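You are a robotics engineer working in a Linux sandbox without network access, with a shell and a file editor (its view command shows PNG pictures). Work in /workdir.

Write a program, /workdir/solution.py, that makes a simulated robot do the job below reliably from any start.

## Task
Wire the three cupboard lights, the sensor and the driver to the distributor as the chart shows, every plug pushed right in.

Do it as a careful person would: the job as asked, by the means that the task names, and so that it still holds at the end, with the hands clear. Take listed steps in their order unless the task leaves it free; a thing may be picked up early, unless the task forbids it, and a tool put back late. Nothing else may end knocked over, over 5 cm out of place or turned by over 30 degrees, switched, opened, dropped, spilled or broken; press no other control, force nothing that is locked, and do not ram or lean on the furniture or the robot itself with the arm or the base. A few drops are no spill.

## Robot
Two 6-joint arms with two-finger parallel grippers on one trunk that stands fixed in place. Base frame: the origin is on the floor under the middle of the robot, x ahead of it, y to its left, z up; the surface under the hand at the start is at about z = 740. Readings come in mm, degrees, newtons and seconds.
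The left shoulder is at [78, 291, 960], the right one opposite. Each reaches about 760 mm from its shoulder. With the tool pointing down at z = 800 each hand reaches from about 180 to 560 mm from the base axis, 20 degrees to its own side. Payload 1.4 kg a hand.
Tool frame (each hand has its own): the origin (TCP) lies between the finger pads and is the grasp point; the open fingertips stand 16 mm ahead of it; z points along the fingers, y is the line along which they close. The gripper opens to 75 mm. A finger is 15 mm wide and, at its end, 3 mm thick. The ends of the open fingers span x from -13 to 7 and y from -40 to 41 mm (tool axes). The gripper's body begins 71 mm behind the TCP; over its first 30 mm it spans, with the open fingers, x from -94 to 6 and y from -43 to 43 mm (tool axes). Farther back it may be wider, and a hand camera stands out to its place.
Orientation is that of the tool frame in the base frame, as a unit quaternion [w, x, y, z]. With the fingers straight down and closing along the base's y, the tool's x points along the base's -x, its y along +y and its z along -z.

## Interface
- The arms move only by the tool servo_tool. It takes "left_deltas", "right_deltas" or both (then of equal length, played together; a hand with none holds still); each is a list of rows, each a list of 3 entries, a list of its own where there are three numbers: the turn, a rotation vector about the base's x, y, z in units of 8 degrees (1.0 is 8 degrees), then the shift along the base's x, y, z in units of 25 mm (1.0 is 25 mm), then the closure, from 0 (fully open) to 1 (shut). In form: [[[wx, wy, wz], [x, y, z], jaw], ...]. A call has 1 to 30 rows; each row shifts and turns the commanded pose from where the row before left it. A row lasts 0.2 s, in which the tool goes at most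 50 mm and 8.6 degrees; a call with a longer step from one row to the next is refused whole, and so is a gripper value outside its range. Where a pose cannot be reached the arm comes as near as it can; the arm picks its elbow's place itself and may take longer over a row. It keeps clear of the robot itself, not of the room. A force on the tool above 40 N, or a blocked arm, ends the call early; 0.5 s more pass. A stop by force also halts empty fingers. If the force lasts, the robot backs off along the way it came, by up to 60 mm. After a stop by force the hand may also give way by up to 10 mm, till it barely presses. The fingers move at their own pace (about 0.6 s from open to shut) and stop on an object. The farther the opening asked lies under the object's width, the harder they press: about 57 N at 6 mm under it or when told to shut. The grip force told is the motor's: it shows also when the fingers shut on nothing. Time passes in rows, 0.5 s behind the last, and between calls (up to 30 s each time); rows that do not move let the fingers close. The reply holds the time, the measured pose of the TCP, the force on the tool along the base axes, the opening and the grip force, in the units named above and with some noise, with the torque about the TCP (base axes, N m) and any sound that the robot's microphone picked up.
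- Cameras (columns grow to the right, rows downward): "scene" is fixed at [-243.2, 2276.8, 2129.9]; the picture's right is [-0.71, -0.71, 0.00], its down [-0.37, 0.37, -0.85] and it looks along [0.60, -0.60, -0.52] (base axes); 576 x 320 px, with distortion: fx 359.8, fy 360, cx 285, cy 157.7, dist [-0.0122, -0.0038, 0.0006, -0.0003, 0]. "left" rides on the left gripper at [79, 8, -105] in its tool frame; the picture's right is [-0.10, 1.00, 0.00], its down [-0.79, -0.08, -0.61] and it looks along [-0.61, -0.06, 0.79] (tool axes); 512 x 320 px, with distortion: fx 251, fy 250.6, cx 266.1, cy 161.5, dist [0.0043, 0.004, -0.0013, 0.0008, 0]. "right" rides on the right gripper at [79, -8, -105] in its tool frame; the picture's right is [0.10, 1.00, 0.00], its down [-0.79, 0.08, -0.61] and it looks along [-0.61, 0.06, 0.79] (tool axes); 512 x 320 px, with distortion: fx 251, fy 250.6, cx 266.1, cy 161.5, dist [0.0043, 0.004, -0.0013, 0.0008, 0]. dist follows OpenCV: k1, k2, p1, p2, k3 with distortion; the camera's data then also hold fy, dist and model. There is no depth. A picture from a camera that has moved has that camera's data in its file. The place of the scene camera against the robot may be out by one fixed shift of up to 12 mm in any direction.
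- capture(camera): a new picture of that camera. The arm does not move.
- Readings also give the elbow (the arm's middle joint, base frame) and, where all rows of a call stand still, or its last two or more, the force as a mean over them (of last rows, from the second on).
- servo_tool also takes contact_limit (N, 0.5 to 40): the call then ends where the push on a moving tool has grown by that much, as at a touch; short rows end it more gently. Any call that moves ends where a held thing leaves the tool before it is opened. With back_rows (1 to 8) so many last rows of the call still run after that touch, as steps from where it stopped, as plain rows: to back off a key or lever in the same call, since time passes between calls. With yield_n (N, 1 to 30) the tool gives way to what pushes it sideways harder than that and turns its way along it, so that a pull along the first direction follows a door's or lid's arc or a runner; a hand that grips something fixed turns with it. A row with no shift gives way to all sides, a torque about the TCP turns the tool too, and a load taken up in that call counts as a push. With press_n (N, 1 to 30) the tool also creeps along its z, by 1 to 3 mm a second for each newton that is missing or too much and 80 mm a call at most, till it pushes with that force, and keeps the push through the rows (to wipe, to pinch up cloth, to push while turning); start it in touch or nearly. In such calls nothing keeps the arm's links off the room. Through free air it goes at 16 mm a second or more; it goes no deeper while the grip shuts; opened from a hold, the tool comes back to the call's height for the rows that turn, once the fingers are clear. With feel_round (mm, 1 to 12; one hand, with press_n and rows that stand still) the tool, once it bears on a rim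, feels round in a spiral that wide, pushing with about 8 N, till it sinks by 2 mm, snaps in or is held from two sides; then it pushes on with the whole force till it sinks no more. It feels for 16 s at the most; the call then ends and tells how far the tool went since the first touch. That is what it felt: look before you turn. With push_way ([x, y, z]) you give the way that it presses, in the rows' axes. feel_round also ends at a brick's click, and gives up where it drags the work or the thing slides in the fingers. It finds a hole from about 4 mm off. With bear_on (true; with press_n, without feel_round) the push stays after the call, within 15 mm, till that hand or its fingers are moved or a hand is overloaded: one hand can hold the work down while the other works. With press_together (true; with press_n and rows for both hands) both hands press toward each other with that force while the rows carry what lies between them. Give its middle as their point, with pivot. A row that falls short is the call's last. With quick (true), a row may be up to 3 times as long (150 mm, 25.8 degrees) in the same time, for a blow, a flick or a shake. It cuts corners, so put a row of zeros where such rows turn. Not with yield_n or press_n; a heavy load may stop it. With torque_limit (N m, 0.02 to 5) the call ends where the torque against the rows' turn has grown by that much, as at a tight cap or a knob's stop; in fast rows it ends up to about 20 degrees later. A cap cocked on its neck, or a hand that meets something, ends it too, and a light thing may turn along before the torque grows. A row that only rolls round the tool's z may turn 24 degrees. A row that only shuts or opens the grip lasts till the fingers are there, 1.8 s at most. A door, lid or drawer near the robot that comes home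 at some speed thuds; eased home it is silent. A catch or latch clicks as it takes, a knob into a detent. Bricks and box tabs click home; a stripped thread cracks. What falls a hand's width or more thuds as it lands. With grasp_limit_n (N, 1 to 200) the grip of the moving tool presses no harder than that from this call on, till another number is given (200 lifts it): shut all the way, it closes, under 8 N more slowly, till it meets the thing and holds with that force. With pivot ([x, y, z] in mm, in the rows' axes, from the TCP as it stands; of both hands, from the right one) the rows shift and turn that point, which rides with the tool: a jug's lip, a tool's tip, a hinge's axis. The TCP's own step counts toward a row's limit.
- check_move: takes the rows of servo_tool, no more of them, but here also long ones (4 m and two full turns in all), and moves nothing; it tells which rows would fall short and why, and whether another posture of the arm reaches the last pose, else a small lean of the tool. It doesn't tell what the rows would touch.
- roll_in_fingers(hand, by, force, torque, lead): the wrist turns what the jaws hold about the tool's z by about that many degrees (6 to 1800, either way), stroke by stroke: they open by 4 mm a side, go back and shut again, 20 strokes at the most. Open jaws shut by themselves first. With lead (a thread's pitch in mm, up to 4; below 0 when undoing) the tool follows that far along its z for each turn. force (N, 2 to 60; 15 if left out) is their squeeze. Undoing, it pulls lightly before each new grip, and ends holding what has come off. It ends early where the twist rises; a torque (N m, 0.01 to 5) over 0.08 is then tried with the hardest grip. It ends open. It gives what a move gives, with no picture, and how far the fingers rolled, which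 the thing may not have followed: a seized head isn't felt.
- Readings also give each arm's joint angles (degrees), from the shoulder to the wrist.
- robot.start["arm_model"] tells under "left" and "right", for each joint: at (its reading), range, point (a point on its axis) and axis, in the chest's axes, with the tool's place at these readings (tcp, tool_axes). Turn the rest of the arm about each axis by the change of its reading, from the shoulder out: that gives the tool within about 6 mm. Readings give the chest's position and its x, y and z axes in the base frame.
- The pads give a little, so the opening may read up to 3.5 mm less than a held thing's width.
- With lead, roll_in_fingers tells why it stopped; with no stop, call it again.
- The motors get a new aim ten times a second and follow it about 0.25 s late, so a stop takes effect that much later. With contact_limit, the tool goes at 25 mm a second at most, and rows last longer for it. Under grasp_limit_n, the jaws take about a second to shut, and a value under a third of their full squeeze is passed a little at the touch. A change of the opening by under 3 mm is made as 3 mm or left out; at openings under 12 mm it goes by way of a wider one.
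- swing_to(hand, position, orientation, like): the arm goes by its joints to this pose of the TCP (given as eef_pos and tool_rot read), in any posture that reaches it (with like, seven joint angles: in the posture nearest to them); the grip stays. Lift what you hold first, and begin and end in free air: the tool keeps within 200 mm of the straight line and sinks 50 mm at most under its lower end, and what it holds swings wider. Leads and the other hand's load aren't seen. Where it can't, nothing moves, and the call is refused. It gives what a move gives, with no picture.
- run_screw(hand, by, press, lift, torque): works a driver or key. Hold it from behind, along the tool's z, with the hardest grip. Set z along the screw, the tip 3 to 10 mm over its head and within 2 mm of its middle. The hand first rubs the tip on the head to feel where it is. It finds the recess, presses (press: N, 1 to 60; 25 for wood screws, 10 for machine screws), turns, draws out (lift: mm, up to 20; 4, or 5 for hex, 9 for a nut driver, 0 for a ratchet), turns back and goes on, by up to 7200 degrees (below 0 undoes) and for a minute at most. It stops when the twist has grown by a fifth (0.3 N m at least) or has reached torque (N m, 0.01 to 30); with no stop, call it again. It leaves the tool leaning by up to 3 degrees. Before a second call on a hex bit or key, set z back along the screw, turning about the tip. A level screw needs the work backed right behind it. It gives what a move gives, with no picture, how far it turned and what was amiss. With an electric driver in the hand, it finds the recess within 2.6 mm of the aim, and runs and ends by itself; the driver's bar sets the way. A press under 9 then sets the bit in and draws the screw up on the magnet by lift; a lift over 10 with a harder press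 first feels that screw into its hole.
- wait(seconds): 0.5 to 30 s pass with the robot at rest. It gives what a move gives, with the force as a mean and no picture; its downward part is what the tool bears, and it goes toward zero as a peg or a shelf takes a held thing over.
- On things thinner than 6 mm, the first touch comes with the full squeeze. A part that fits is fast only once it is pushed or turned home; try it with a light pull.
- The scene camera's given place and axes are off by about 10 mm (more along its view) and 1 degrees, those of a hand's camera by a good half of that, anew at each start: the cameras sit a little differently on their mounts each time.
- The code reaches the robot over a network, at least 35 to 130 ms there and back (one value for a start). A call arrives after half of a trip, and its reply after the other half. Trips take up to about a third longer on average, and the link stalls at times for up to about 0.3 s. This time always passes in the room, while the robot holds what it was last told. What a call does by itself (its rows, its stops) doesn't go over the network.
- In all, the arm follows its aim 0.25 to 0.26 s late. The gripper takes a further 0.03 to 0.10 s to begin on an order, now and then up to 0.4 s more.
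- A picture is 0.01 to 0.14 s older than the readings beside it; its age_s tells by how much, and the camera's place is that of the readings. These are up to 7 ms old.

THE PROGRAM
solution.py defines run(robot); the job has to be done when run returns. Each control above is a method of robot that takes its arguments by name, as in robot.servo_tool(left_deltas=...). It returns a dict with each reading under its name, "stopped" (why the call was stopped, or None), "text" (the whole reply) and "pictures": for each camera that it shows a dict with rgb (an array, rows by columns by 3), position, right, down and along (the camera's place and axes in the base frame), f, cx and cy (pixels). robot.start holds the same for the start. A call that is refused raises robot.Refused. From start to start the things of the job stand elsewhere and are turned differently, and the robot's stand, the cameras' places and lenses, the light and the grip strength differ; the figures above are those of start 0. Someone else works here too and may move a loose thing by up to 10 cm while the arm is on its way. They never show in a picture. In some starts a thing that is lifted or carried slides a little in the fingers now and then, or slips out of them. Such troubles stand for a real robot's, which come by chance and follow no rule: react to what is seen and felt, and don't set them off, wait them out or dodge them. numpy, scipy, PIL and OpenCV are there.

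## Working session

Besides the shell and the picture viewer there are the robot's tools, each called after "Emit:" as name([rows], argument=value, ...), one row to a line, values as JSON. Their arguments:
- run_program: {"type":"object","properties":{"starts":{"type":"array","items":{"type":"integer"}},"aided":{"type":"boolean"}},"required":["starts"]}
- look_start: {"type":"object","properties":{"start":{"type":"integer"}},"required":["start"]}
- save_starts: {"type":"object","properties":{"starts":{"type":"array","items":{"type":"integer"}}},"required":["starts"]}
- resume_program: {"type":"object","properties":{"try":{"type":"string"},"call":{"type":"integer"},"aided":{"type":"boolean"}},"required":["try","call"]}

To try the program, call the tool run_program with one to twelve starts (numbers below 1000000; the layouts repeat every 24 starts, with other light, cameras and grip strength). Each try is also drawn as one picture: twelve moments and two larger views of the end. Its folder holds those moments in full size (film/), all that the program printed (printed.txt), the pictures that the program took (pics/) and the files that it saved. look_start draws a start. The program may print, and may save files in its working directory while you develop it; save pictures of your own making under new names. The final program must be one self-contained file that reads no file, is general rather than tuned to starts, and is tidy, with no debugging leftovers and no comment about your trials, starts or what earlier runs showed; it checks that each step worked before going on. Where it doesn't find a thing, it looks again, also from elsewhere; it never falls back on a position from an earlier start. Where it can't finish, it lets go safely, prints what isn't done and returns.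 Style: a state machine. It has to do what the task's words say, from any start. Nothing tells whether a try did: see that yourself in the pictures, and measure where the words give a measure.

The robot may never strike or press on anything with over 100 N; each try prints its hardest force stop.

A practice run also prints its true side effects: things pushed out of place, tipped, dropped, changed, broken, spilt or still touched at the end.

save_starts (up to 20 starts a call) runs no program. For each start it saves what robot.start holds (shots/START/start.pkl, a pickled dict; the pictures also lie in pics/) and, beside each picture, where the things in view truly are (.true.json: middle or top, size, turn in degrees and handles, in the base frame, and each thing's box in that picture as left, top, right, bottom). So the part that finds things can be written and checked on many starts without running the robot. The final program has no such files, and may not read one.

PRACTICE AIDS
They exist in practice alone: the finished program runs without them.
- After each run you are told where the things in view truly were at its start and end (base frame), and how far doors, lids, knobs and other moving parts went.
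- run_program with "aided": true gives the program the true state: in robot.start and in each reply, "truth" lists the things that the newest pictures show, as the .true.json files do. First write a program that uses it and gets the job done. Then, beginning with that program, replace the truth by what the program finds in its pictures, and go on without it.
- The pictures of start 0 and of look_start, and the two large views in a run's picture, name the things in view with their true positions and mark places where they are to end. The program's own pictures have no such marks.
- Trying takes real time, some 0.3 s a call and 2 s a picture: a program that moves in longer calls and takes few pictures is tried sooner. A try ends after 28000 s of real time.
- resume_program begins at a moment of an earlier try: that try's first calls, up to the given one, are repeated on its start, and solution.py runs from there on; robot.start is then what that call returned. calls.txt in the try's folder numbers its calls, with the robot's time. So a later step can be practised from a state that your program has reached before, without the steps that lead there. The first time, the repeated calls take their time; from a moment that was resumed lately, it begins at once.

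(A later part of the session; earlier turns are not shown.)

```bash
cd /workdir && cat src/g_leads.py src/i_outlines.py; cat dev/build.py dev/hooks.py
```

```text
# ----------------------------------------------------------------------------------------------------------------
# Plugs and leads on the table. A plug's frame: the middle of its body, x along the pin
# ----------------------------------------------------------------------------------------------------------------

COLOURS = WHITE, BLACK, RED = ("white", "black", "red")
HALF_LENGTH, HALF_WIDTH, TAIL, CABLE_RADIUS = 13.0, 6.5, 10.0, 1.75
PIN = {WHITE: 10.0, BLACK: 15.0, RED: 10.0}
CABLE = {WHITE: 430.0, BLACK: 265.0, RED: 245.0}  # from tail to tail, or to the driver
WORST_MISFIT = 70.0
GREEN = np.float32([-0.2, 1.0, -0.8])
TABLE_FRONT, TABLE_RIGHT, TABLE_LEFT = -248.0, -440.0, 505.0
BODY = np.array(list(itertools.product((-HALF_LENGTH, HALF_LENGTH), *[(-HALF_WIDTH, HALF_WIDTH)] * 2)))


class Plug:
    """A plug and how it lies; fit tells how clearly it was seen, and surety how clearly which end has the pin."""

    def __init__(self, colour, centre, axes, fit=0.0, surety=0.0):
        self.colour, self.centre, self.axes, self.fit, self.surety = colour, vec(centre), axes, fit, surety

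    def reversed(self):
        return Plug(self.colour, self.centre, self.axes * [-1, -1, 1], self.fit, -self.surety)

    @property
    def heading(self):
        return heading_of(self.axes[:, 0])

    def place(self, along, left=0.0, up=0.0):
        return self.centre + np.stack(np.broadcast_arrays(along, left, up), -1) @ self.axes.T
    def __repr__(self):  #DBG
        return f"<{self.colour} {self.centre.round(1)} h{self.heading:.0f} f{self.fit:.2f} s{self.surety:.2f}>"  #DBG


def on_table(local, margin=0.0):
    """Whether these places, in the board's frame, lie on the free part of the table."""
    ahead, left = local[..., 0], local[..., 1]
    plate = (ahead > PLATE[0] - margin) & (left > PLATE[1] - margin) & (left < PLATE[2] + margin)
    return ((ahead > TABLE_FRONT + margin) & (ahead < BACK_WALL - margin) & (left > TABLE_RIGHT + margin)
            & (left < TABLE_LEFT - margin) & ~plate)


def relief_of(view, board):
    """Each pixel's colour against that of the table around it, and for each paint how far to trust the pixel."""
    colour = np.log(blur(view.rgb.astype(np.float32), 0.6) + 3.0)
    small = cv2.resize(colour, None, fx=0.25, fy=0.25, interpolation=cv2.INTER_AREA)
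    pixels = 4.0 * np.indices(small.shape[:2])[::-1].reshape(2, -1).T + 1.5

    def free(height, margin):
        places = view.on_plane(pixels, UP * (TABLE + height))
        inside = on_table(board.local(places), margin) & ((places - view.eye) @ view.axes[:, 2] > 0)
        return inside.reshape(small.shape[:2]).astype(np.float32)

    table = free(0.0, 3.0) * shrink(view.open_mask(), 4)[2::4, 2::4]
    if table.sum() < 30:
        return np.zeros_like(colour), 0.0
    ground = np.broadcast_to(np.median(small[table > 0], 0), small.shape)
    for spread, sigma in ((0.3, 8.0), (0.16, 4.0), (0.12, 3.0)):
        apart = small - ground
        weight = table * np.exp(-(apart ** 2).mean(2) / spread ** 2 - ((apart @ GREEN) / 0.1) ** 2)
        ground = (blur(small * weight[..., None], sigma) + 0.02 * ground) / (blur(weight, sigma) + 0.02)[..., None]
    low, high = free(0.0, 0.0), free(2 * HALF_WIDTH + 1.0, 0.0)
    ground, trust = [cv2.resize(image, view.rgb.shape[1::-1], interpolation=cv2.INTER_LINEAR)
                     for image in (ground, np.dstack([np.maximum(low, high), low, np.maximum(low, high)]))]
    return colour - ground, trust


def greyness(relief):
    """1 for what lacks the table's green. A shadow is as green as the table, which tells it from a black plug."""
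    return np.clip(-blur(relief @ GREEN, 0.6) / 0.17, -0.2, 1.1)


def paints(view, board):
    """How white, black and red each pixel is against the table around it, in three channels of about 0 to 1."""
    relief, trust = relief_of(view, board)
    light, red = relief.mean(2), np.clip((relief[..., 0] - relief[..., 1:].mean(2) - 0.3) / 0.7, 0.0, 1.0)
    grey = greyness(relief) * np.clip(1.0 - 3.0 * red, 0.0, 1.0)
    dark = np.clip((-light - 0.1) / 0.3, 0.0, 1.0)
    white = (1.0 - dark) * (0.4 * grey + 0.6 * np.clip(light / 0.45, -0.2, 1.1) * (red < 0.2))
    black = 0.75 * grey * dark + 0.3 * np.clip((-light - 0.3) / 0.6, 0.0, 1.0) * (red < 0.2)
    return bridged(np.float32(np.dstack([white, black, red]) * (0.4 + 0.6 * trust)))


def bridged(paint):
    """The paints with each of them carried on under the cables of other colours that lie across it."""
    own = np.maximum(paint, 0.0)
    cover = np.clip(cv2.dilate(own.sum(2, keepdims=True) - own, disc(1)) / 0.5, 0.0, 1.0)
    return paint + cover * (cv2.morphologyEx(paint, cv2.MORPH_CLOSE, disc(6)) - paint)


def before_plate(view, board, paint):
    """The paints with what lies before the plate's grey front judged against that front, where it faces the camera."""
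    if board.local(view.eye)[0] > PLATE[0] - 10.0:
        return paint
    light = blur(view.log.mean(2), 0.6)
    front = Grid(board.place(PLATE[0], PLATE[2], PLATE_TOP), -UP, -board.axes[:, 1], (20, int(PLATE[2] - PLATE[1])))
    shades, seen = view.sample(front.points(), light)
    ground = np.ma.median(np.ma.array(shades, mask=~seen), 1, keepdims=True).filled(0.0)
    for spread in (0.3, 0.2, 0.15):
        weight = seen * np.exp(-((shades - ground) / spread) ** 2)
        total, weight = ndimage.gaussian_filter1d([shades * weight, weight], 20.0)
        ground = np.float32((total + 0.02 * ground) / (weight + 0.02))
    places = view.on_plane(np.indices(light.shape)[::-1].reshape(2, -1).T, front.origin, board.axes[:, 0])
    rows, columns = [each.reshape(light.shape) for each in front.cell(places)]
    light -= lookup(ground, columns, rows)
    red = paint[..., 2]
    own = np.dstack([np.clip(light / 0.5, 0.0, 1.0), np.clip((-light - 0.08) / 0.35, 0.0, 1.0) * (red < 0.2), red])
    rays = ((places - view.eye) @ board.axes[:, :2]).reshape(light.shape + (2,))
    share = np.clip(np.minimum(rows, PLATE_TOP - TABLE + 1.0 - rows), 0.0, 1.0)
    share *= (columns > 0) * (columns < front.shape[1]) * np.clip((rays[..., 0] / norm(rays, 2) - 0.5) / 0.25, 0.0, 1.0)
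    return np.float32(paint + share[..., None] * (own - paint))


def plug_fit(view, image, centres, axes, margin):
    """How well plugs in these poses fit one channel of a view's paints, and what share of each one is in view."""
    eye = np.einsum("nij,ni->nj", axes, view.eye - centres)

    def shade(points):
        values, seen = view.sample(centres[:, None] + np.einsum("nij,pj->npi", axes, points), image)
        return values, seen.astype(np.float32)

    def step(points, normal):
        (inner, seen), (outer, seen_too) = shade(points - margin * normal), shade(points + margin * normal)
        return ((inner - outer) * seen * seen_too).sum(1) / np.maximum((seen * seen_too).sum(1), 0.5 * len(points))

    top, seen = shade(np.array([(x, y, HALF_WIDTH) for x in np.linspace(-10, 10, 5) for y in (-4, 0, 4)]))
    top = np.minimum(top, 1.0)
    mean = (top * seen).sum(1) / np.maximum(seen.sum(1), 1.0)
    fit = solid = 0.4 * mean + 0.6 * np.sort(np.where(seen > 0, top, mean[:, None]), 1)[:, :7].mean(1)
    for axis, sign in itertools.product((0, 1), (-1, 1)):
        normal, half = sign * np.eye(3)[axis], BODY[-1, axis]
        spots = np.linspace(-11, 11, 7) if axis else (-5.0, -3.5, 3.5, 5.0)
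        edge = half * normal + np.outer(spots, np.eye(3)[1 - axis])
        shown = np.clip((eye @ normal - half) / np.maximum(eye[:, 2], 1.0) * HALF_WIDTH / margin, 0.0, 1.0)
        upper, lower = step(edge + HALF_WIDTH * UP, normal), step(edge - (HALF_WIDTH - 1.0) * UP, normal)
        fit = fit + (0.4 if axis else 0.3) * (np.maximum(upper, -0.1) + shown * np.maximum(lower, 0.0))
    return fit * np.clip(0.4 + 1.1 * solid, 0.4, 1.0), seen.mean(1)


def tail_fit(view, image, plug):
    """How clearly a view shows a tail with a cable behind this plug: from about -1 (none) to 1."""
    eye = (view.eye - plug.centre) @ plug.axes

    def shade(along, left, up):
        values, seen = view.sample(plug.place(along, left, up), image)
        hidden = along + (eye[0] - along) * (HALF_WIDTH - up) / (eye[2] - up) > -HALF_LENGTH - 1.5
        return (np.clip(values / 0.8, 0.0, 1.0) - 0.5) * (seen & ~(hidden & (eye[0] > along)))

    flanks = shade(np.array([-15.5, -18.0, -20.5]), np.array([[-2.3], [2.3]]), 1.0).mean()
    swing, bend, run = np.meshgrid(np.arange(-24, 25, 6), np.arange(-2.4, 2.5, 0.4), np.arange(2, 40, 4), indexing="ij")
    arcs = -HALF_LENGTH - TAIL - 4.0 * np.exp(1j * np.radians(swing + bend * run)).cumsum(2)
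    cable = np.average(shade(arcs.real, arcs.imag, np.maximum(-0.2 * run, -4.5)), 2, 50.0 - run).max()
    return 0.8 * flanks + 1.2 * cable


class Scan:
    """What some views of the table show of the plugs and leads."""

    def __init__(self, views, board):
        self.views, self.board = views, board
        self.paints = {view: before_plate(view, board, paints(view, board)) for view in views}

    def picture(self, grid):
        """The paints on a raster, and how well each cell is seen."""
        return mosaic(self.views, grid.points(), self.paints.get)

    def litter(self):
        grid = self.board.plan(0.0, TABLE_LEFT, TABLE + 3.0, (130, 475), 2.0)
        return grid, np.clip(self.picture(grid)[0].max(2) - 0.25, 0.0, 1.0)

    def clutter(self, points):
        """How much of any paint lies at these places of the table, as a mean."""
        grid, litter = self.litter
        return lookup(litter, *grid.cell(points)[::-1]).mean()

    def witnesses(self, colour, point):
        """The views that see a point best, each with its weight and its paint of a colour."""
        rated = [(view.sample(point)[1] * (view.eye[2] - TABLE) / norm(view.eye - point) ** 2, view)
                 for view in self.views]
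        return [(quality ** 2, view, np.ascontiguousarray(self.paints[view][..., COLOURS.index(colour)]))
                for quality, view in sorted(rated, key=lambda pair: -pair[0])[:3] if quality > 0]

    def fits(self, colour, centres, axes, margin):
        total, weights = np.zeros(len(centres)), 1e-30
        for weight, view, image in self.witnesses(colour, centres.mean(0)):
            fit, share = plug_fit(view, image, centres, axes, margin)
            weight *= share.mean() ** 4 + 1e-3
            total, weights = total + weight * fit, weights + weight
        return total / weights

    def tail(self, plug):
        """How clearly the views show a tail with a cable behind this plug, or 0 if none of them can tell."""
        witnesses = self.witnesses(plug.colour, plug.place(-HALF_LENGTH))
        return (sum(weight * tail_fit(view, image, plug) for weight, view, image in witnesses)
                / (1e-30 + sum(weight for weight, _, _ in witnesses)))

    def orient(self, plug):
        """The plug, turned round if the cable is seen at its other end."""
        plug.surety = self.tail(plug) - self.tail(plug.reversed())
        return plug if plug.surety > 0 else plug.reversed()

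    def search(self, plug, reach, step, turns, margin):
        """The best of the poses around that of a plug."""
        shifts = np.arange(-reach, reach + 0.01, step)
        centres = plug.place(*np.meshgrid(shifts, shifts)).reshape(-1, 3)
        axes = np.array([frame(plug.heading + angle) for angle in turns])
        centres, axes = np.repeat(centres, len(axes), 0), np.tile(axes, (len(centres), 1, 1))
        fits = self.fits(plug.colour, centres, axes, margin)
        return Plug(plug.colour, centres[fits.argmax()], axes[fits.argmax()], fits.max())

    def sharpen(self, plug):
        plug = self.search(plug, 3.0, 1.0, np.arange(-12, 13, 4), 1.6)
        return self.search(plug, 1.0, 0.5, np.arange(-3, 4, 1.5), 1.2)

    def plugs(self, colour, around=None, reach=None):
        """All that may be plugs of a colour, the clearest first."""
        if around is None:
            grid = self.board.plan(60, TABLE_LEFT, TABLE + 11.0, (215, 630), 1.5)
        else:
            grid = Grid(vec(around[:2] + reach, TABLE + 11.0), (-1, 0, 0), (0, -1, 0), (int(reach / 0.75),) * 2, 1.5)
        picture, quality = self.picture(grid)
        inside = on_table(self.board.local(grid.points()), -4.0) & (quality > 0.2)
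        paint = np.clip(picture[..., COLOURS.index(colour)], 0, 1) * inside
        solid = blur(cv2.morphologyEx(paint, cv2.MORPH_OPEN, disc(2)), 4.0)
        peaks = np.argwhere((solid == cv2.dilate(solid, disc(5))) & (solid > 0.12))
        found = []
        for row, column in sorted(peaks, key=lambda peak: -solid[tuple(peak)])[:16]:
            plug = Plug(colour, vec(grid.place(row, column)[:2], TABLE + HALF_WIDTH), np.eye(3))
            found.append(self.sharpen(self.search(plug, 7.5, 2.5, np.arange(0, 180, 15), 2.4)))
        distinct = []
        for plug in sorted(found, key=lambda each: -each.fit):
            local = self.board.local(plug.centre)
            margin = 2.0 if local[0] < 15.0 else 30.0
            if on_table(local, margin) and not any(overlap(plug, other) for other in distinct):
                distinct.append(self.orient(plug))
        return distinct

    def gaps(self, colour):
        """A raster of the table, and how much each cell lacks of a colour's paint: from 0 to 1."""
        grid = self.board.plan(20.0, TABLE_LEFT, TABLE + 3.0, (290, 945))
        picture, quality = self.picture(grid)
        paint = blur(picture[..., COLOURS.index(colour)], 0.7)
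        return grid, np.where(quality > 0.2, 1.0 - np.clip(paint / 0.7, 0.0, 1.0), 0.6).astype(np.float32)

    def cable(self, plug, reach):
        """Places near a plug where its cable is clearly seen, each as a plug that lies there along the cable."""
        grid, gaps = self.gaps(plug.colour)
        ways = np.exp(1j * np.radians(np.arange(0.0, 180.0, 10.0)))
        cells = np.argwhere(gaps < 0.4) @ [1.0, 1j]
        if plug.colour == WHITE:
            traces = [trace(gaps, *tail_cell(grid, plug), length) for length in np.arange(18, reach - TAIL, 24)]
            cells = np.array([ends[costs.argmin()] for ends, _, costs in traces])
        strips = cells[:, None, None, None] + ways[:, None, None] * (np.arange(-9.0, 10.0, 3.0) + [[-6j], [0j], [6j]])
        shades = lookup(gaps, strips.imag, strips.real).mean(3)
        clarity = shades[..., ::2].min(2) - shades[..., 1]
        spots = []
        for k in (-clarity.max(1)).argsort():
            centre, way = vec(grid.place(cells[k].real, cells[k].imag)[:2], plug.centre[2]), ways[clarity[k].argmax()]
            if clarity[k].max() > 0.4 and all(norm(spot.centre - centre) > 14.0 for spot in spots):
                heading = heading_of(way.real * grid.down + way.imag * grid.right)
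                spots.append(Plug(plug.colour, centre, frame(heading), clarity[k].max()))
        note("   cable", [(self.board.local(s.centre)[:2].round().tolist(), round(s.heading), round(float(s.fit), 1)) for s in spots])  #DBG
        return [spot for spot in spots if 32.0 < norm(spot.centre - plug.centre) < reach]
< truncated lines 264-266 >
...t length fits between their tails."""
        grid, gaps = self.gaps(WHITE)
        tails, ways = np.transpose([tail_cell(grid, plug) for plug in plugs])
        costs = np.empty((len(plugs), len(plugs)))
        for k, (tail, way) in enumerate(zip(tails, ways)):
            ends, courses, cost = trace(gaps, tail, way, CABLE[WHITE])
            miss = (ends[:, None] - tails) / ways
            costs[k] = (cost[:, None] + (miss.real / 3.0) ** 2 + (miss.imag / 2.0) ** 2
                        + (np.angle(-courses[:, None] / ways, deg=True) / 15.0) ** 2).min(0)
        return np.minimum(0.5 * (costs + costs.T), WORST_MISFIT)


def tail_cell(grid, plug):
    """Where on a raster the cable leaves a plug, and in which direction, as complex numbers."""
    start, further = [complex(*grid.cell(plug.place(-HALF_LENGTH - TAIL - behind))) for behind in (0.0, 1.0)]
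    return start, further - start


def trace(gaps, start, way, length):
    """The ends, last directions and costs of the smooth lines of that length that keep best off the gaps.

    Places and directions are complex numbers: row + i * column.
    """
    count, bends = round(length / 6.0), np.array([-24.0, -12.0, -4.0, 0.0, 4.0, 12.0, 24.0])
    ends, ways, costs = np.array([start]), np.array([way]), np.zeros(1)
    for _ in range(count):
        ways = ways[:, None] * np.exp(1j * np.radians(bends))
        middles, ends = [(ends[:, None] + ways * part * length / count).ravel() for part in (0.5, 1.0)]
        lacking = sum(lookup(gaps, places.imag, places.real) for places in (middles, ends))
        costs = (costs[:, None] + (bends / 22.0) ** 2).ravel() + lacking
        ways, order = ways.ravel(), costs.argsort()
        cells = vec(1.0, 1e3, 1e6) @ np.round([ends.real / 2.0, ends.imag / 3.0, np.angle(ways, deg=True) / 10.0])
        keep = order[np.sort(np.unique(cells[order], return_index=True)[1])[:1500]]
        ends, ways, costs = ends[keep], ways[keep], costs[keep]
    return ends, ways, costs


def overlap(plug, other):
    axis, other_axis = [each.place(np.linspace(-11, 11, 6)) for each in (plug, other)]
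    return norm(axis[:, None, :2] - other_axis[:, :2], 2).min() < 8.0
# ----------------------------------------------------------------------------------------------------------------
# A plug's outline against the table tells how it sits in the fingers, or in its socket
# ----------------------------------------------------------------------------------------------------------------


def paint_of(view, board, colour):
    return np.ascontiguousarray(paints(view, board)[..., COLOURS.index(colour)])


def shade_of(view, board, colour):
    """Like the plug's paint, but a white plug also shows where the fingers' shadow falls on it."""
    paint = paint_of(view, board, colour)
    return np.maximum(paint, greyness(relief_of(view, board)[0])) if colour == WHITE else paint


def sit_in_hand(views, board, grip, colour):
    """The held plug's pitch and shift against the grip, from views in which only the background differs.

    The camera looks along the plug from behind and above. It sees the plug's outline, and a bright ridge on its rear
    top edge. Points in the plug's upright plane are complex numbers. In doubt it sits as it lay: level.
    """
    view, paint = views[0], np.min([shade_of(each, board, colour) for each in views], 0)
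    light = np.log(np.mean([each.rgb for each in views], (0, 3), np.float32) + 10.0)
    axes = view.tool @ grip.tool.T
    plug = Plug(colour, view.tcp - axes @ grip.tcp, axes)
    eye = complex(*((view.eye - plug.centre) @ axes)[::2])
    lefts = np.arange(-4.5, 4.6, 1.0)
    height = np.full(len(lefts), HALF_WIDTH) if view.gap < 15.0 else math.sqrt(2.0) * HALF_WIDTH - np.abs(lefts)
    pitch, along, slip = np.mgrid[-40.0:30.1, -7.0:7.1:0.5, -2.0:2.1].reshape(3, -1)
    rise = np.maximum(-0.25 * pitch, 0.12 * pitch) + slip * (0.35 + 0.06 * np.abs(pitch)) + height.max() - HALF_WIDTH
    roundings = ((-1, 1, 0.0), (1, 1, 0.0 if colour == WHITE else 0.35), (-1, -1, 1.2), (1, -1, 1.2))
    corners = np.array([ahead * (HALF_LENGTH - inset) + 1j * up * (height - inset) for ahead, up, inset in roundings])
    rays = corners * np.exp(1j * np.radians(pitch))[:, None, None] + (along + 1j * rise)[:, None, None] - eye

    def shade(image, edge, above):
        point = eye + edge * (1.0 + 1j * above / np.abs(edge))
        return lookup(image, *view.project(plug.place(point.real, lefts, point.imag)))

    def steps(way):
        """The fall of the paint across the upper (1) or the lower (-1) outline, for each pose and each column."""
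        edge = np.take_along_axis(rays, (way * np.angle(-rays / eye)).argmax(1)[:, None], 1)[:, 0]
        return shade(paint, edge, -way) - shade(paint, edge, way)

    over, crest, under = [shade(light, rays[:, 0], above).mean(1) for above in (1.85, -0.15, -2.15)]
    ridge = (np.minimum(crest - over, 0.3) + np.minimum(crest - under, 0.3)) / 0.6
    ridge_shows = np.clip(np.angle(rays[:, 1] / rays[:, 0]).mean(1) * abs(eye) / 3.0 - 1.0, 0.0, 1.0)
    outline = steps(1).mean(1) + 0.8 * np.sort(steps(-1), 1)[:, -3:].mean(1)
    fit = outline + 0.7 * ridge_shows * np.maximum(ridge - 0.3, 0.0)
    oddity = 0.2 * (1.0 - np.exp(-(pitch / 1.5) ** 2)) + 0.003 * np.abs(pitch) + 0.02 * slip ** 2 + 0.005 * along ** 2
    best = (fit - oddity).argmax()
    note("in hand", pitch[best], rise[best].round(2), along[best], fit[best].round(2), view.gap, "|", *grip.tcp, *grip.tool.ravel())  #DBG
    return pitch[best], vec(along[best], 0.0, rise[best])


def sit_in_socket(view, board, colour, socket):
    """How far a plug stands out of its socket by the place of its rear and tail; infinite if it is not there."""
    grid = board.plan(-8.0, socket + 18.0, SOCKET_HEIGHT - 0.5 * HALF_WIDTH, (96, 73), 0.5)
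    paint, seen = view.sample(grid.points(), paint_of(view, board, colour))
    behind, aside = np.meshgrid(np.arange(-8.0, 12.0, 0.5), np.arange(-10.0, 10.1, 0.5), indexing="ij")
    shape = np.abs(aside) < np.interp(behind, (-0.1, 0.1, TAIL, TAIL + 0.1), (HALF_WIDTH, 4.0, 2.7, CABLE_RADIUS))
    fits = cv2.matchTemplate(paint * seen, blur(shape.astype(np.float32), 1.5), cv2.TM_CCOEFF_NORMED).max(1)
    note("in socket", colour, socket, 16.0 + 0.5 * fits.argmax() - 2 * HALF_LENGTH, fits.max().round(2))  #DBG
    return 16.0 + 0.5 * fits.argmax() - 2 * HALF_LENGTH if fits.max() > 0.6 else math.inf
import glob,sys,re
# build.py final | [LIMIT=s] [AS=STATE] build.py dev [experiment.py|-] [run:n[:STATE] ...]
def source(extra=None,final=False,resume=None):
    parts=[open(f).read().rstrip('\n')+'\n' for f in sorted(glob.glob('/workdir/src/*.py'))]
    s='\n\n'.join(parts)
    if final: return ''.join(l for l in s.splitlines(True) if not l.rstrip().endswith('#DBG'))
    if extra and extra!='-':
        for e in extra.split(','): s+='\n\n'+open(e).read()
    return s+f'\n\n_RESUME = {resume!r}\n'+open('/workdir/dev/hooks.py').read()
if __name__=='__main__':
    a=sys.argv+[None]*5
    s=source(a[2],a[1]=='final',[('/workdir/runs/'+x.split(':')[0],int(x.split(':')[1]),(x.split(':')+[None])[2]) for x in a[3:] if x])
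    import os
    if a[1]!='final' and os.environ.get('LIMIT'): s=s.replace('_LIMIT = 1800','_LIMIT = '+os.environ['LIMIT'])
    if os.environ.get('AS'): s=s.replace('_RESUME_AS = None','_RESUME_AS = %r'%os.environ['AS'])
    compile(s,'solution.py','exec'); open('/workdir/solution.py','w').write(s); print(len(s.splitlines()),'lines')
# ---- development hooks ----
import pickle as _pk, time as _tm, traceback as _tb, glob as _gl, os as _os
_LOG = []; _CALLS = []; _T = [0.0]; _T0 = [0.0]; _LIMIT = 1800; _RESUME_AS = None
def note(*a):
    _LOG.append(f"[{len(_CALLS)} {_T[0]:.0f}s] " + " ".join(str(x) for x in a))
    if a[0] == "==" and _JOB and _JOB[0].wiring: _SNAPS.append((len(_CALLS), a[1], _freeze(_JOB[0])))
import io as _io
_SNAPS = []
def _long(m): return m if len(m) > 15 else vec(m[:14], 0, 0, m[14], 0, 0)
def _freeze(job):
    class P(_pk.Pickler):
        def persistent_id(s, o):
            if isinstance(o, type) and globals().get(o.__name__) is o: return ("class", o.__name__)
            if isinstance(o, View): return ("view", o.call, o.arm.hand)
            if isinstance(o, Arm): return ("arm", o.hand)
            if isinstance(o, Scan): return ("scan", [(v.call, v.arm.hand) for v in o.views])
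            if isinstance(o, Hold): return ("hold", o.along, tuple(o))
            if o is job.rig: return ("rig",)
    f = _io.BytesIO(); P(f).dump(job.__dict__)
    return dict(job=f.getvalue(), arms={a.hand: _pk.dumps({k: x for k, x in a.__dict__.items() if k != "chain"}) for a in job.arms}, parked=[a.hand for a in job.rig.parked], board=(job.board.origin, job.board.heading))
def _thaw(rec, folder, n, name=None):
    """the job as it was at the beginning of a state in an earlier try"""
    n, name, snap = next(x for x in _pk.load(open(f"{folder}/snaps.pkl", "rb")) if x[0] == n and name in (None, x[1]))
    job = Job(rec); arms = {a.hand: a for a in job.arms}; first = {v.arm.hand: v for v in job.views}
    for h, a in arms.items(): a.__dict__.update(_pk.loads(snap["arms"][h])); a.model = _long(a.model)
    job.rig.parked = {arms[h] for h in snap["parked"]}; old = _pk.load(open(f"{folder}/views.pkl", "rb"))["views"]
    _CALLS[:] = rec._old[:n]; _T[0] = _T0[0] = [c[2]["t"] for c in _CALLS if not isinstance(c[2], str) and "t" in c[2]][-1]
    for k in old:
        if k <= n:
            v = _OLD[k] = _VIEWS[k] = View.__new__(View); v.__dict__.update(old[k]); v.arm = arms[v.__dict__.pop("hand")]; v.rgb = v.log = v._open = None
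    def view(k, hand):
        if not k: return first[hand]
        v = _VIEWS[k]; v.rgb = cv2.imread(_CALLS[k - 1][2]["pictures"][hand]["file"])[:, :, ::-1].copy(); v.log = np.log(v.rgb.astype(np.float32) + 10); return v
    holds = {h.along: h for h in (*BODY_HOLDS, END_TO_END)}
    class U(_pk.Unpickler):
        def persistent_load(s, p):
            return {"class": lambda: globals()[p[1]], "view": lambda: view(*p[1:]), "arm": lambda: arms[p[1]], "rig": lambda: job.rig, "hold": lambda: Hold(*p[2]) if len(p) > 2 else holds.get(p[1], BY_THE_CABLE._replace(along=p[1])),
                    "scan": lambda: Scan([view(*k) for k in p[1]], Board(*snap["board"]))}[p[0]]()
    job.__dict__.update(U(_io.BytesIO(snap["job"])).load())
    job.views = []
    for end in job.wiring.ends: end.__dict__ = {**End(end.colour).__dict__, **end.__dict__}
    for end in job.wiring.ends: end.failures = end.failures if isinstance(end.failures, list) else []
    for end in job.wiring.ends: end.failed_at = end.plug.centre if end.failed_at is None and end.plug else end.failed_at
    return job, name
def _history(folder):
    """start and calls of an earlier try, each picture with the name of its file"""
    start, calls = _pk.load(open(f"{folder}/calls.pkl", "rb"))
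    files = sorted([f for f in _gl.glob(f"{folder}/pics/*.png") if not _os.path.basename(f).startswith("000_")], key=lambda f: int(_os.path.basename(f).split("_")[0]))
    own = [p for c in calls if not isinstance(c[2], str) for p in c[2]["pictures"].values() if "file" not in p]
    for p, f in zip(own, files[len(files) - len(own):]):
        p["file"] = f
    return start, calls
class _End(BaseException):
    pass
class _Rec:
    def __init__(s, r, resume=None):
        s._r = r; s._old = []
        s.Refused = r.Refused if r else type("Refused", (Exception,), {})
        if resume:
            s.start, s._old = _history(resume[0]); s._old = s._old[:resume[1]]
        else:
            s.start = r.start
    def __getattr__(s, n):
        def f(**k):
            if len(_CALLS) < len(s._old):
                name, kw, c = s._old[len(_CALLS)]
                if name != n or set(kw) != set(k):
                    note("DIVERGED", name, list(kw), n, list(k)); print(_LOG[-1]); raise _End()
                _CALLS.append((name, kw, c))
                if isinstance(c, str): raise s.Refused(c)
                _T0[0] = c.get("t", _T0[0])
                r = dict(c); r["pictures"] = {h: dict(p, rgb=cv2.imread(p["file"])[:, :, ::-1].copy()) for h, p in c["pictures"].items()}
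            elif s._r is None or _T[0] > _T0[0] + _LIMIT:
                raise _End()
            else:
                try:
                    r = getattr(s._r, n)(**k)
                except s._r.Refused as e:
                    _CALLS.append((n, k, str(e))); raise
                c = dict(r); c["pictures"] = {h: {a: b for a, b in p.items() if a != "rgb"} for h, p in r.get("pictures", {}).items()}
                _CALLS.append((n, k, c))
            _T[0] = r.get("t", _T[0])
            if r.get("stopped"): note("  stopped:", r["stopped"][:110])
            return r
        return f
import weakref as _wr, resource as _rs
_VIEWS = _wr.WeakValueDictionary(); _JOB = []; _OLD = {}; _META = {}
def _meta(v): return dict({n: x for n, x in v.__dict__.items() if n not in ("rgb", "log", "_open", "arm")}, hand=v.arm.hand)
def _view_del(v):
    if _META is not None and v.__dict__.get("call") and "arm" in v.__dict__: _META[v.call] = _meta(v)
View.__del__ = _view_del
_vi = View.__init__
def _view_init(self, *a):
    _vi(self, *a); self.call = len(_CALLS); _VIEWS[len(_CALLS)] = self
View.__init__ = _view_init
_ji = Job.__init__
def _job_init(self, *a):
    _JOB.append(self); _ji(self, *a)
Job.__init__ = _job_init
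def _dump_views(path):
    job = _JOB[0]
    _pk.dump(dict(board=job.board and (job.board.origin, job.board.heading), arms={a.hand: dict(model=a.model, eye=a.eye, hand_margin=a.hand_margin) for a in job.arms},
                  views=dict(sorted({**_META, **{k: _meta(v) for k, v in list(_VIEWS.items()) if k}}.items()))), open(path, "wb"))
_run = run
def run(robot):
    np.set_printoptions(precision=2, suppress=True, linewidth=220)
    global _RESUME
    def apart(r):
        c = _pk.load(open(f"{r[0]}/calls.pkl", "rb"))[1][r[1] - 1][2]
        d = robot.start
        if "t" in c: return sum(norm(vec(c[h + "_eef_pos"]) - d[h + "_eef_pos"]) for h in HANDS) if "t" in d else 1e9
        return min([norm(vec(p["position"]) - d["pictures"][h]["position"]) for h, p in c["pictures"].items() if h in d.get("pictures", {})] + [1e9])
    _RESUME = min(_RESUME, key=apart) if _RESUME and robot.start.get("t", 1) > 0 else None
    rec = _Rec(robot, _RESUME)
    try:
        if _RESUME:
            job, name = _thaw(rec, *_RESUME); job.run(State[_RESUME_AS or name])
        else:
            _run(rec)
    except _End:
        note("TIME LIMIT"); print("dev time limit")
    except Exception:
        note(_tb.format_exc()); print(_tb.format_exc()[-600:])
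    note("cpu", _tm.process_time(), "peak MB", _rs.getrusage(_rs.RUSAGE_SELF).ru_maxrss // 1024); _dump_views("views.pkl"); _pk.dump(_SNAPS, open("snaps.pkl", "wb"))
    _pk.dump((dict(rec.start), _CALLS), open("calls.pkl", "wb")); open("log.txt", "w").write("\n".join(_LOG) + "\n")
```

```bash
cd /workdir && cat dev/tugs.py; python3 dev/tugs.py '033_*' | cut -c1-200; python3 dev/tugs.py '041_*' | cut -c1-200
```

```text
"""every tug: its readings and how far the plug went"""
import sys,re,glob,ast,math
for d in sorted(sum([glob.glob('/workdir/runs/'+p) for p in sys.argv[1:]],[])):
    L=open(d+'/log.txt').read().split('\n')
    for i,l in enumerate(L):
        if not l.endswith('== TUG'): continue
        p=next((x for x in L[i::-1] if ' plan ' in x),None)
        if not p: continue
        k=re.search(r'plan (\w+) \[([^\]]*)\].* (left|right) cost.* z \[([^\]]*)\] (rev)?.*along (-?\d+)',p); pos=[float(x) for x in k[2].split()]; z=[float(x) for x in k[4].split()]
        j=next((j for j in range(i+1,len(L)) if '==' in L[j]),len(L)); seg=L[i:j]
        down=next((x.split('down')[1] for x in seg if ' down' in x),''); shut=next((x.split('shut')[1] for x in seg if ' shut' in x),'')
        s=next((x for x in L[j:] if 'scan '+k[1] in x),None); went=min([math.dist(pos,q[0]) for q in ast.literal_eval(s[s.index('[(') if '[(' in s else -2:])]+[999]) if s else -1
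        g=re.findall(r'-?\d+\.?\d*',shut); dn=re.findall(r'-?\d+\.?\d*',down)
        print(d[-3:],l.split()[0][1:],k[1][0],k[3][0],'tilt',round(math.degrees(math.acos(-z[2]))),'a',k[6],'down z',dn[2:3],'fz',dn[5:6],'shut z',g[2:3],'gap',g[6:7],'fz',g[9:10],'WENT' if went>20 else 'stayed',round(went),'T'*any('TROUBLE' in x for x in seg))
220 173 w r tilt 30 a -89 down z ['2.07'] fz ['2.9'] shut z ['1.71'] gap ['0.3'] fz ['3.2'] WENT 114 
220 724 r r tilt 11 a -57 down z ['3.65'] fz ['3.1'] shut z ['3.09'] gap ['0.8'] fz ['5.4'] stayed 2 
227 402 b r tilt 42 a -116 down z ['2.38'] fz ['1.3'] shut z ['-0.76'] gap ['2.2'] fz ['2.8'] WENT 136 
229 120 w r tilt 27 a -136 down z ['1.92'] fz ['2.6'] shut z ['0.46'] gap ['0.0'] fz ['2.6'] stayed 1 T
229 148 w l tilt 30 a -184 down z ['2.63'] fz ['1.1'] shut z ['0.95'] gap ['0.0'] fz ['2.8'] stayed 2 T
229 174 w l tilt 42 a -160 down z ['0.8'] fz ['1.7'] shut z ['0.95'] gap ['0.7'] fz ['1.6'] WENT 123 
232 210 w l tilt 30 a -88 down z ['-0.19'] fz ['2.5'] shut z ['-0.1'] gap ['0.0'] fz ['1.4'] stayed 1 T
232 236 w r tilt 30 a -112 down z ['0.04'] fz ['2.5'] shut z ['0.8'] gap ['0.0'] fz ['2.2'] stayed 6 T
232 261 w r tilt 42 a -133 down z ['1.03'] fz ['0.9'] shut z ['0.07'] gap ['0.0'] fz ['0.9'] WENT 166 T
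236 170 w l tilt 30 a -65 down z ['0.63'] fz ['2.3'] shut z ['0.79'] gap ['0.0'] fz ['2.3'] WENT 163 T
237 84 b l tilt 42 a -55 down z ['1.23'] fz ['1.5'] shut z ['0.29'] gap ['0.0'] fz ['0.8'] stayed 1 T
237 111 b r tilt 30 a -83 down z ['0.65'] fz ['2.5'] shut z ['0.71'] gap ['0.3'] fz ['2.8'] WENT 137 
239 154 w l tilt 30 a -160 down z ['0.96'] fz ['2.1'] shut z ['1.2'] gap ['0.0'] fz ['3.1'] stayed 0 T
239 183 w r tilt 27 a -41 down z ['2.64'] fz ['3.3'] shut z ['0.54'] gap ['0.5'] fz ['5.7'] WENT 82 
239 213 w l tilt 42 a -113 down z ['0.88'] fz ['3.3'] shut z ['0.85'] gap ['1.0'] fz ['1.2'] WENT 137 
253 120 w l tilt 27 a -184 down z ['-0.28'] fz ['1.4'] shut z ['0.38'] gap ['0.0'] fz ['2.9'] stayed 1 
253 147 w r tilt 27 a -137 down z ['1.71'] fz ['1.4'] shut z ['0.82'] gap ['0.0'] fz ['2.9'] stayed 1 
253 173 w l tilt 27 a -161 down z ['1.08'] fz ['1.2'] shut z ['-0.03'] gap ['0.0'] fz ['2.2'] stayed 2 
253 200 w r tilt 27 a -113 down z ['0.83'] fz ['2.7'] shut z ['0.64'] gap ['0.0'] fz ['3.2'] stayed 3 
371 531 b r tilt 42 a -105 down z ['2.39'] fz ['1.3'] shut z ['1.62'] gap ['1.4'] fz ['1.3'] WENT 136 
371 1039 r r tilt 11 a -55 down z ['2.9'] fz ['3.5'] shut z ['1.24'] gap ['0.0'] fz ['6.4'] stayed 13 
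371 1064 r r tilt 30 a -38 down z ['1.58'] fz ['4.9'] shut z ['1.23'] gap ['1.6'] fz ['10.3'] WENT 33 
395 293 w r tilt 42 a -65 down z ['2.25'] fz ['2.3'] shut z ['1.87'] gap ['0.0'] fz ['0.6'] stayed 10 
395 322 w r tilt 11 a -184 down z ['1.59'] fz ['1.1'] shut z ['0.69'] gap ['1.5'] fz ['1.'] WENT 73 
395 462 w r tilt 11 a -218 down z ['0.56'] fz ['0.9'] shut z ['0.11'] gap ['1.9'] fz ['0.7'] WENT 25 
395 486 w r tilt 11 a -113 down z ['-0.29'] fz ['0.6'] shut z ['-0.35'] gap ['1.9'] fz ['1.7'] WENT 59 
395 558 w r tilt 30 a -89 down z ['-0.94'] fz ['4.8'] shut z ['0.98'] gap ['0.0'] fz ['0.3'] WENT 52 
395 630 b r tilt 42 a -112 down z ['0.3'] fz ['0.2'] shut z ['-0.06'] gap ['0.0'] fz ['1.1'] WENT 138 
395 731 w r tilt 42 a -172 down z ['2.33'] fz ['1.1'] shut z ['0.36'] gap ['0.0'] fz ['1.3'] WENT 51 
395 757 w r tilt 27 a -110 down z ['-0.55'] fz ['2.'] shut z ['-0.63'] gap ['0.0'] fz ['1.2'] WENT 63 
395 782 w r tilt 11 a -178 down z ['0.53'] fz ['0.8'] shut z ['-0.19'] gap ['1.9'] fz ['1.4'] WENT 200 
395 924 w r tilt 30 a -159 down z ['4.03'] fz ['1.8'] shut z ['2.11'] gap ['1.1'] fz ['0.1'] stayed 1 
395 951 w r tilt 11 a -184 down z ['0.19'] fz ['2.7'] shut z ['-0.14'] gap ['1.9'] fz ['0.6'] WENT 43 
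395 1095 b r tilt 42 a -57 down z ['-1.08'] fz ['1.5'] shut z ['0.41'] gap ['0.0'] fz ['0.3'] WENT 68 
419 286 w r tilt 42 a -84 down z ['6.9'] fz ['0.7'] shut z ['1.23'] gap ['0.0'] fz ['1.1'] stayed 1 
419 477 b r tilt 42 a -109 down z ['1.6'] fz ['1.'] shut z ['1.18'] gap ['1.0'] fz ['0.5'] WENT 128 
419 784 b r tilt 42 a -101 down z ['0.96'] fz ['1.'] shut z ['0.43'] gap ['1.0'] fz ['1.3'] stayed 6 
419 828 b r tilt 11 a -72 down z ['0.76'] fz ['1.4'] shut z ['0.04'] gap ['1.4'] fz ['0.6'] WENT 64 
443 378 b r tilt 42 a -141 down z ['1.13'] fz ['3.'] shut z ['1.'] gap ['1.5'] fz ['0.7'] WENT 131 
443 589 b r tilt 11 a -47 down z ['2.26'] fz ['1.1'] shut z ['0.86'] gap ['2.6'] fz ['4.5'] WENT 50 
```

```bash
cd /workdir && cat src/a_geometry.py | sed -n 1,110p; cat src/e_board.py | sed -n 1,70p
```

```text
"""Wires three cupboard lights, a sensor and a driver to a distributor, as the chart behind them shows."""

import collections
import enum
import functools
import itertools
import math

import cv2
import numpy as np
from scipy import ndimage, optimize, sparse
from scipy.sparse import csgraph

# ----------------------------------------------------------------------------------------------------------------
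# Geometry and pictures (mm; angles in degrees unless they are rotation vectors)
# ----------------------------------------------------------------------------------------------------------------

TABLE = 740.0
UP = np.array([0.0, 0.0, 1.0])
HANDS = ("left", "right")


def vec(*parts):
    return np.hstack(parts).astype(float)


def norm(v, axis=None):
    return np.linalg.norm(v, axis=axis)


def wrap(angle):
    return (angle + 180.0) % 360.0 - 180.0


def heading_of(v):
    return math.degrees(math.atan2(v[1], v[0]))


def level(heading):
    """The level unit vector with that heading."""
    return np.array([math.cos(math.radians(heading)), math.sin(math.radians(heading)), 0.0])


def skew(v):
    v = np.asarray(v, float)
    m = np.zeros(v.shape[:-1] + (3, 3))
    m[..., 0, 1], m[..., 0, 2], m[..., 1, 2] = -v[..., 2], v[..., 1], -v[..., 0]
    return m - np.swapaxes(m, -1, -2)


def turn(rotvec):
    return cv2.Rodrigues(np.asarray(rotvec, float))[0]


def rotvec_of(rot):
    sine = 0.5 * np.array([rot[2, 1] - rot[1, 2], rot[0, 2] - rot[2, 0], rot[1, 0] - rot[0, 1]])
    if np.trace(rot) > 2.9:
        return sine * (1.0 + sine @ sine / 6.0)
    return cv2.Rodrigues(rot)[0].ravel()


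def nearest_rotation(m):
    u, _, vt = np.linalg.svd(np.asarray(m, float))
    return u @ vt


def from_quaternion(q):
    q = np.asarray(q, float) / norm(q)
    k = skew(q[1:])
    return np.eye(3) + 2.0 * q[0] * k + 2.0 * k @ k


def frame(heading, pitch=0.0, roll=0.0):
    """Axes of a thing that points along heading, its nose raised by pitch, its top leaning to the right by roll."""
    heading, pitch, roll = np.radians([heading, pitch, roll])
    return turn([0, 0, heading]) @ turn([0, -pitch, 0]) @ turn([roll, 0, 0])


def tool_axes(heading, tilt=0.0, roll=0.0):
    """The tool's axes with the camera behind it and the fingers slanting forward from straight down by tilt."""
    return frame(heading, 0.0, roll) @ frame(0.0, tilt) @ np.diag([-1.0, 1.0, -1.0])


def blur(image, sigma):
    return cv2.GaussianBlur(image, (0, 0), sigma)


def masked_blur(image, weight, sigma):
    total = blur(weight, sigma) + 1e-4
    if image.ndim == 3:
        weight, total = weight[..., None], total[..., None]
    return blur(image * weight, sigma) / total


def disc(radius):
    return cv2.getStructuringElement(cv2.MORPH_ELLIPSE, (2 * radius + 1, 2 * radius + 1))


def grow(mask, radius):
    return cv2.dilate(mask.astype(np.uint8), disc(radius)) > 0


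def shrink(mask, radius):
    return cv2.erode(mask.astype(np.uint8), disc(radius)) > 0


def lookup(image, u, v):
    """Bilinear samples of an image at any number of places."""
    shape, count = np.shape(u), np.size(u)
    padded = np.zeros((2, -(-count // 1024) * 1024), np.float32)
# ----------------------------------------------------------------------------------------------------------------
# The board. Its frame: ahead of the boxes' faces, to the left of the distributor's middle, and height
# ----------------------------------------------------------------------------------------------------------------

SOCKET_HEIGHT, PLATE_TOP = TABLE + 31.0, TABLE + 18.0
PLATE = (-4.0, -276.0, 344.0)  # front, right end, left end
LAMPS = (297.0, 213.0, -223.0)
SENSOR, DRIVER = 139.0, -144.0
TERMINALS = {"S": 80.0, "1": 48.0, "2": 16.0, "3": -16.0, "4": -48.0, "IN": -80.0}
# Each box as (middle, width, depth, brightness).
BOXES = [(left, 70, 80, 0.55) for left in LAMPS] + [(SENSOR, 50, 50, -0.4), (0, 200, 56, 1.0), (DRIVER, 60, 110, 1.0)]
BACK_WALL = 112.0  # the chart and other tall things stand behind this


def mosaic(views, points, image_of=lambda view: view.log, sharpness=4.0, least=0.0):
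    """What the views show at these points, the near and steep ones counting most, and how well each point is seen."""
    total, weights, best = 0.0, 1e-12, 0.0
    for view in views:
        values, seen = view.sample(points, image_of(view))
        offset = view.eye - points
        quality = seen * np.maximum(200.0 * offset[..., 2] / (offset ** 2).sum(-1), 0.0)
        weight = (quality > least) * quality ** sharpness
        total, weights, best = total + values * weight[..., None], weights + weight, np.maximum(best, quality)
    return (total / weights[..., None]).astype(np.float32), best


def colourfulness(log_rgb):
    return norm(log_rgb - log_rgb.mean(-1, keepdims=True), -1)


class Board:
    """Where the plate with the lamps, the sensor, the distributor and the driver lies."""

    def __init__(self, origin, heading):
        self.origin, self.heading = vec(origin[:2], 0.0), heading

    @property
    def axes(self):
        return frame(self.heading)

    def place(self, ahead, left, height=SOCKET_HEIGHT):
        return self.origin + np.stack(np.broadcast_arrays(ahead, left, height), -1) @ self.axes.T

    def local(self, points):
        return (points - self.origin) @ self.axes

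    def plan(self, ahead, left, height, shape, step=1.0):
        """A level raster, seen from the robot, that starts at this far left corner."""
        return Grid(self.place(ahead, left, height), -self.axes[:, 0], -self.axes[:, 1], shape, step)

    @staticmethod
    def pattern(step):
        """The tops of the boxes as (brightness, colourfulness), from 84 mm ahead and 340 mm left."""
        ahead, left = np.meshgrid(84 - np.arange(0, 88, step), 340 - np.arange(0, 604, step), indexing="ij")
        picture = np.zeros(ahead.shape + (2,), np.float32)
        picture[..., 0] = 0.3
        for middle, width, depth, brightness in BOXES:
            picture[(abs(left - middle) < width / 2) & (ahead > 0) & (ahead < depth), 0] = brightness
        for middle in LAMPS:
            picture[np.hypot(left - middle, ahead - 52) < 25, 0] = 1.1
            picture[(abs(left - middle) < 28) & (abs(ahead - 12.5) < 8.5), 1] = 0.8
        return picture

    @classmethod
    def find(cls, views):
        """The board where the pattern of its boxes fits best, and how well it fits (1 at the most)."""
        best = (-1.0, cls((450.0, 0.0), 0.0))
        coarse, fine = (6.0, np.arange(-60, 61, 3.0), 400, 800), (2.0, np.arange(-3, 3.1, 0.5), 100, 360)
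        for step, turns, depth, width in (coarse, fine):
            pattern, around = blur(cls.pattern(step), 0.7), best[1]
```

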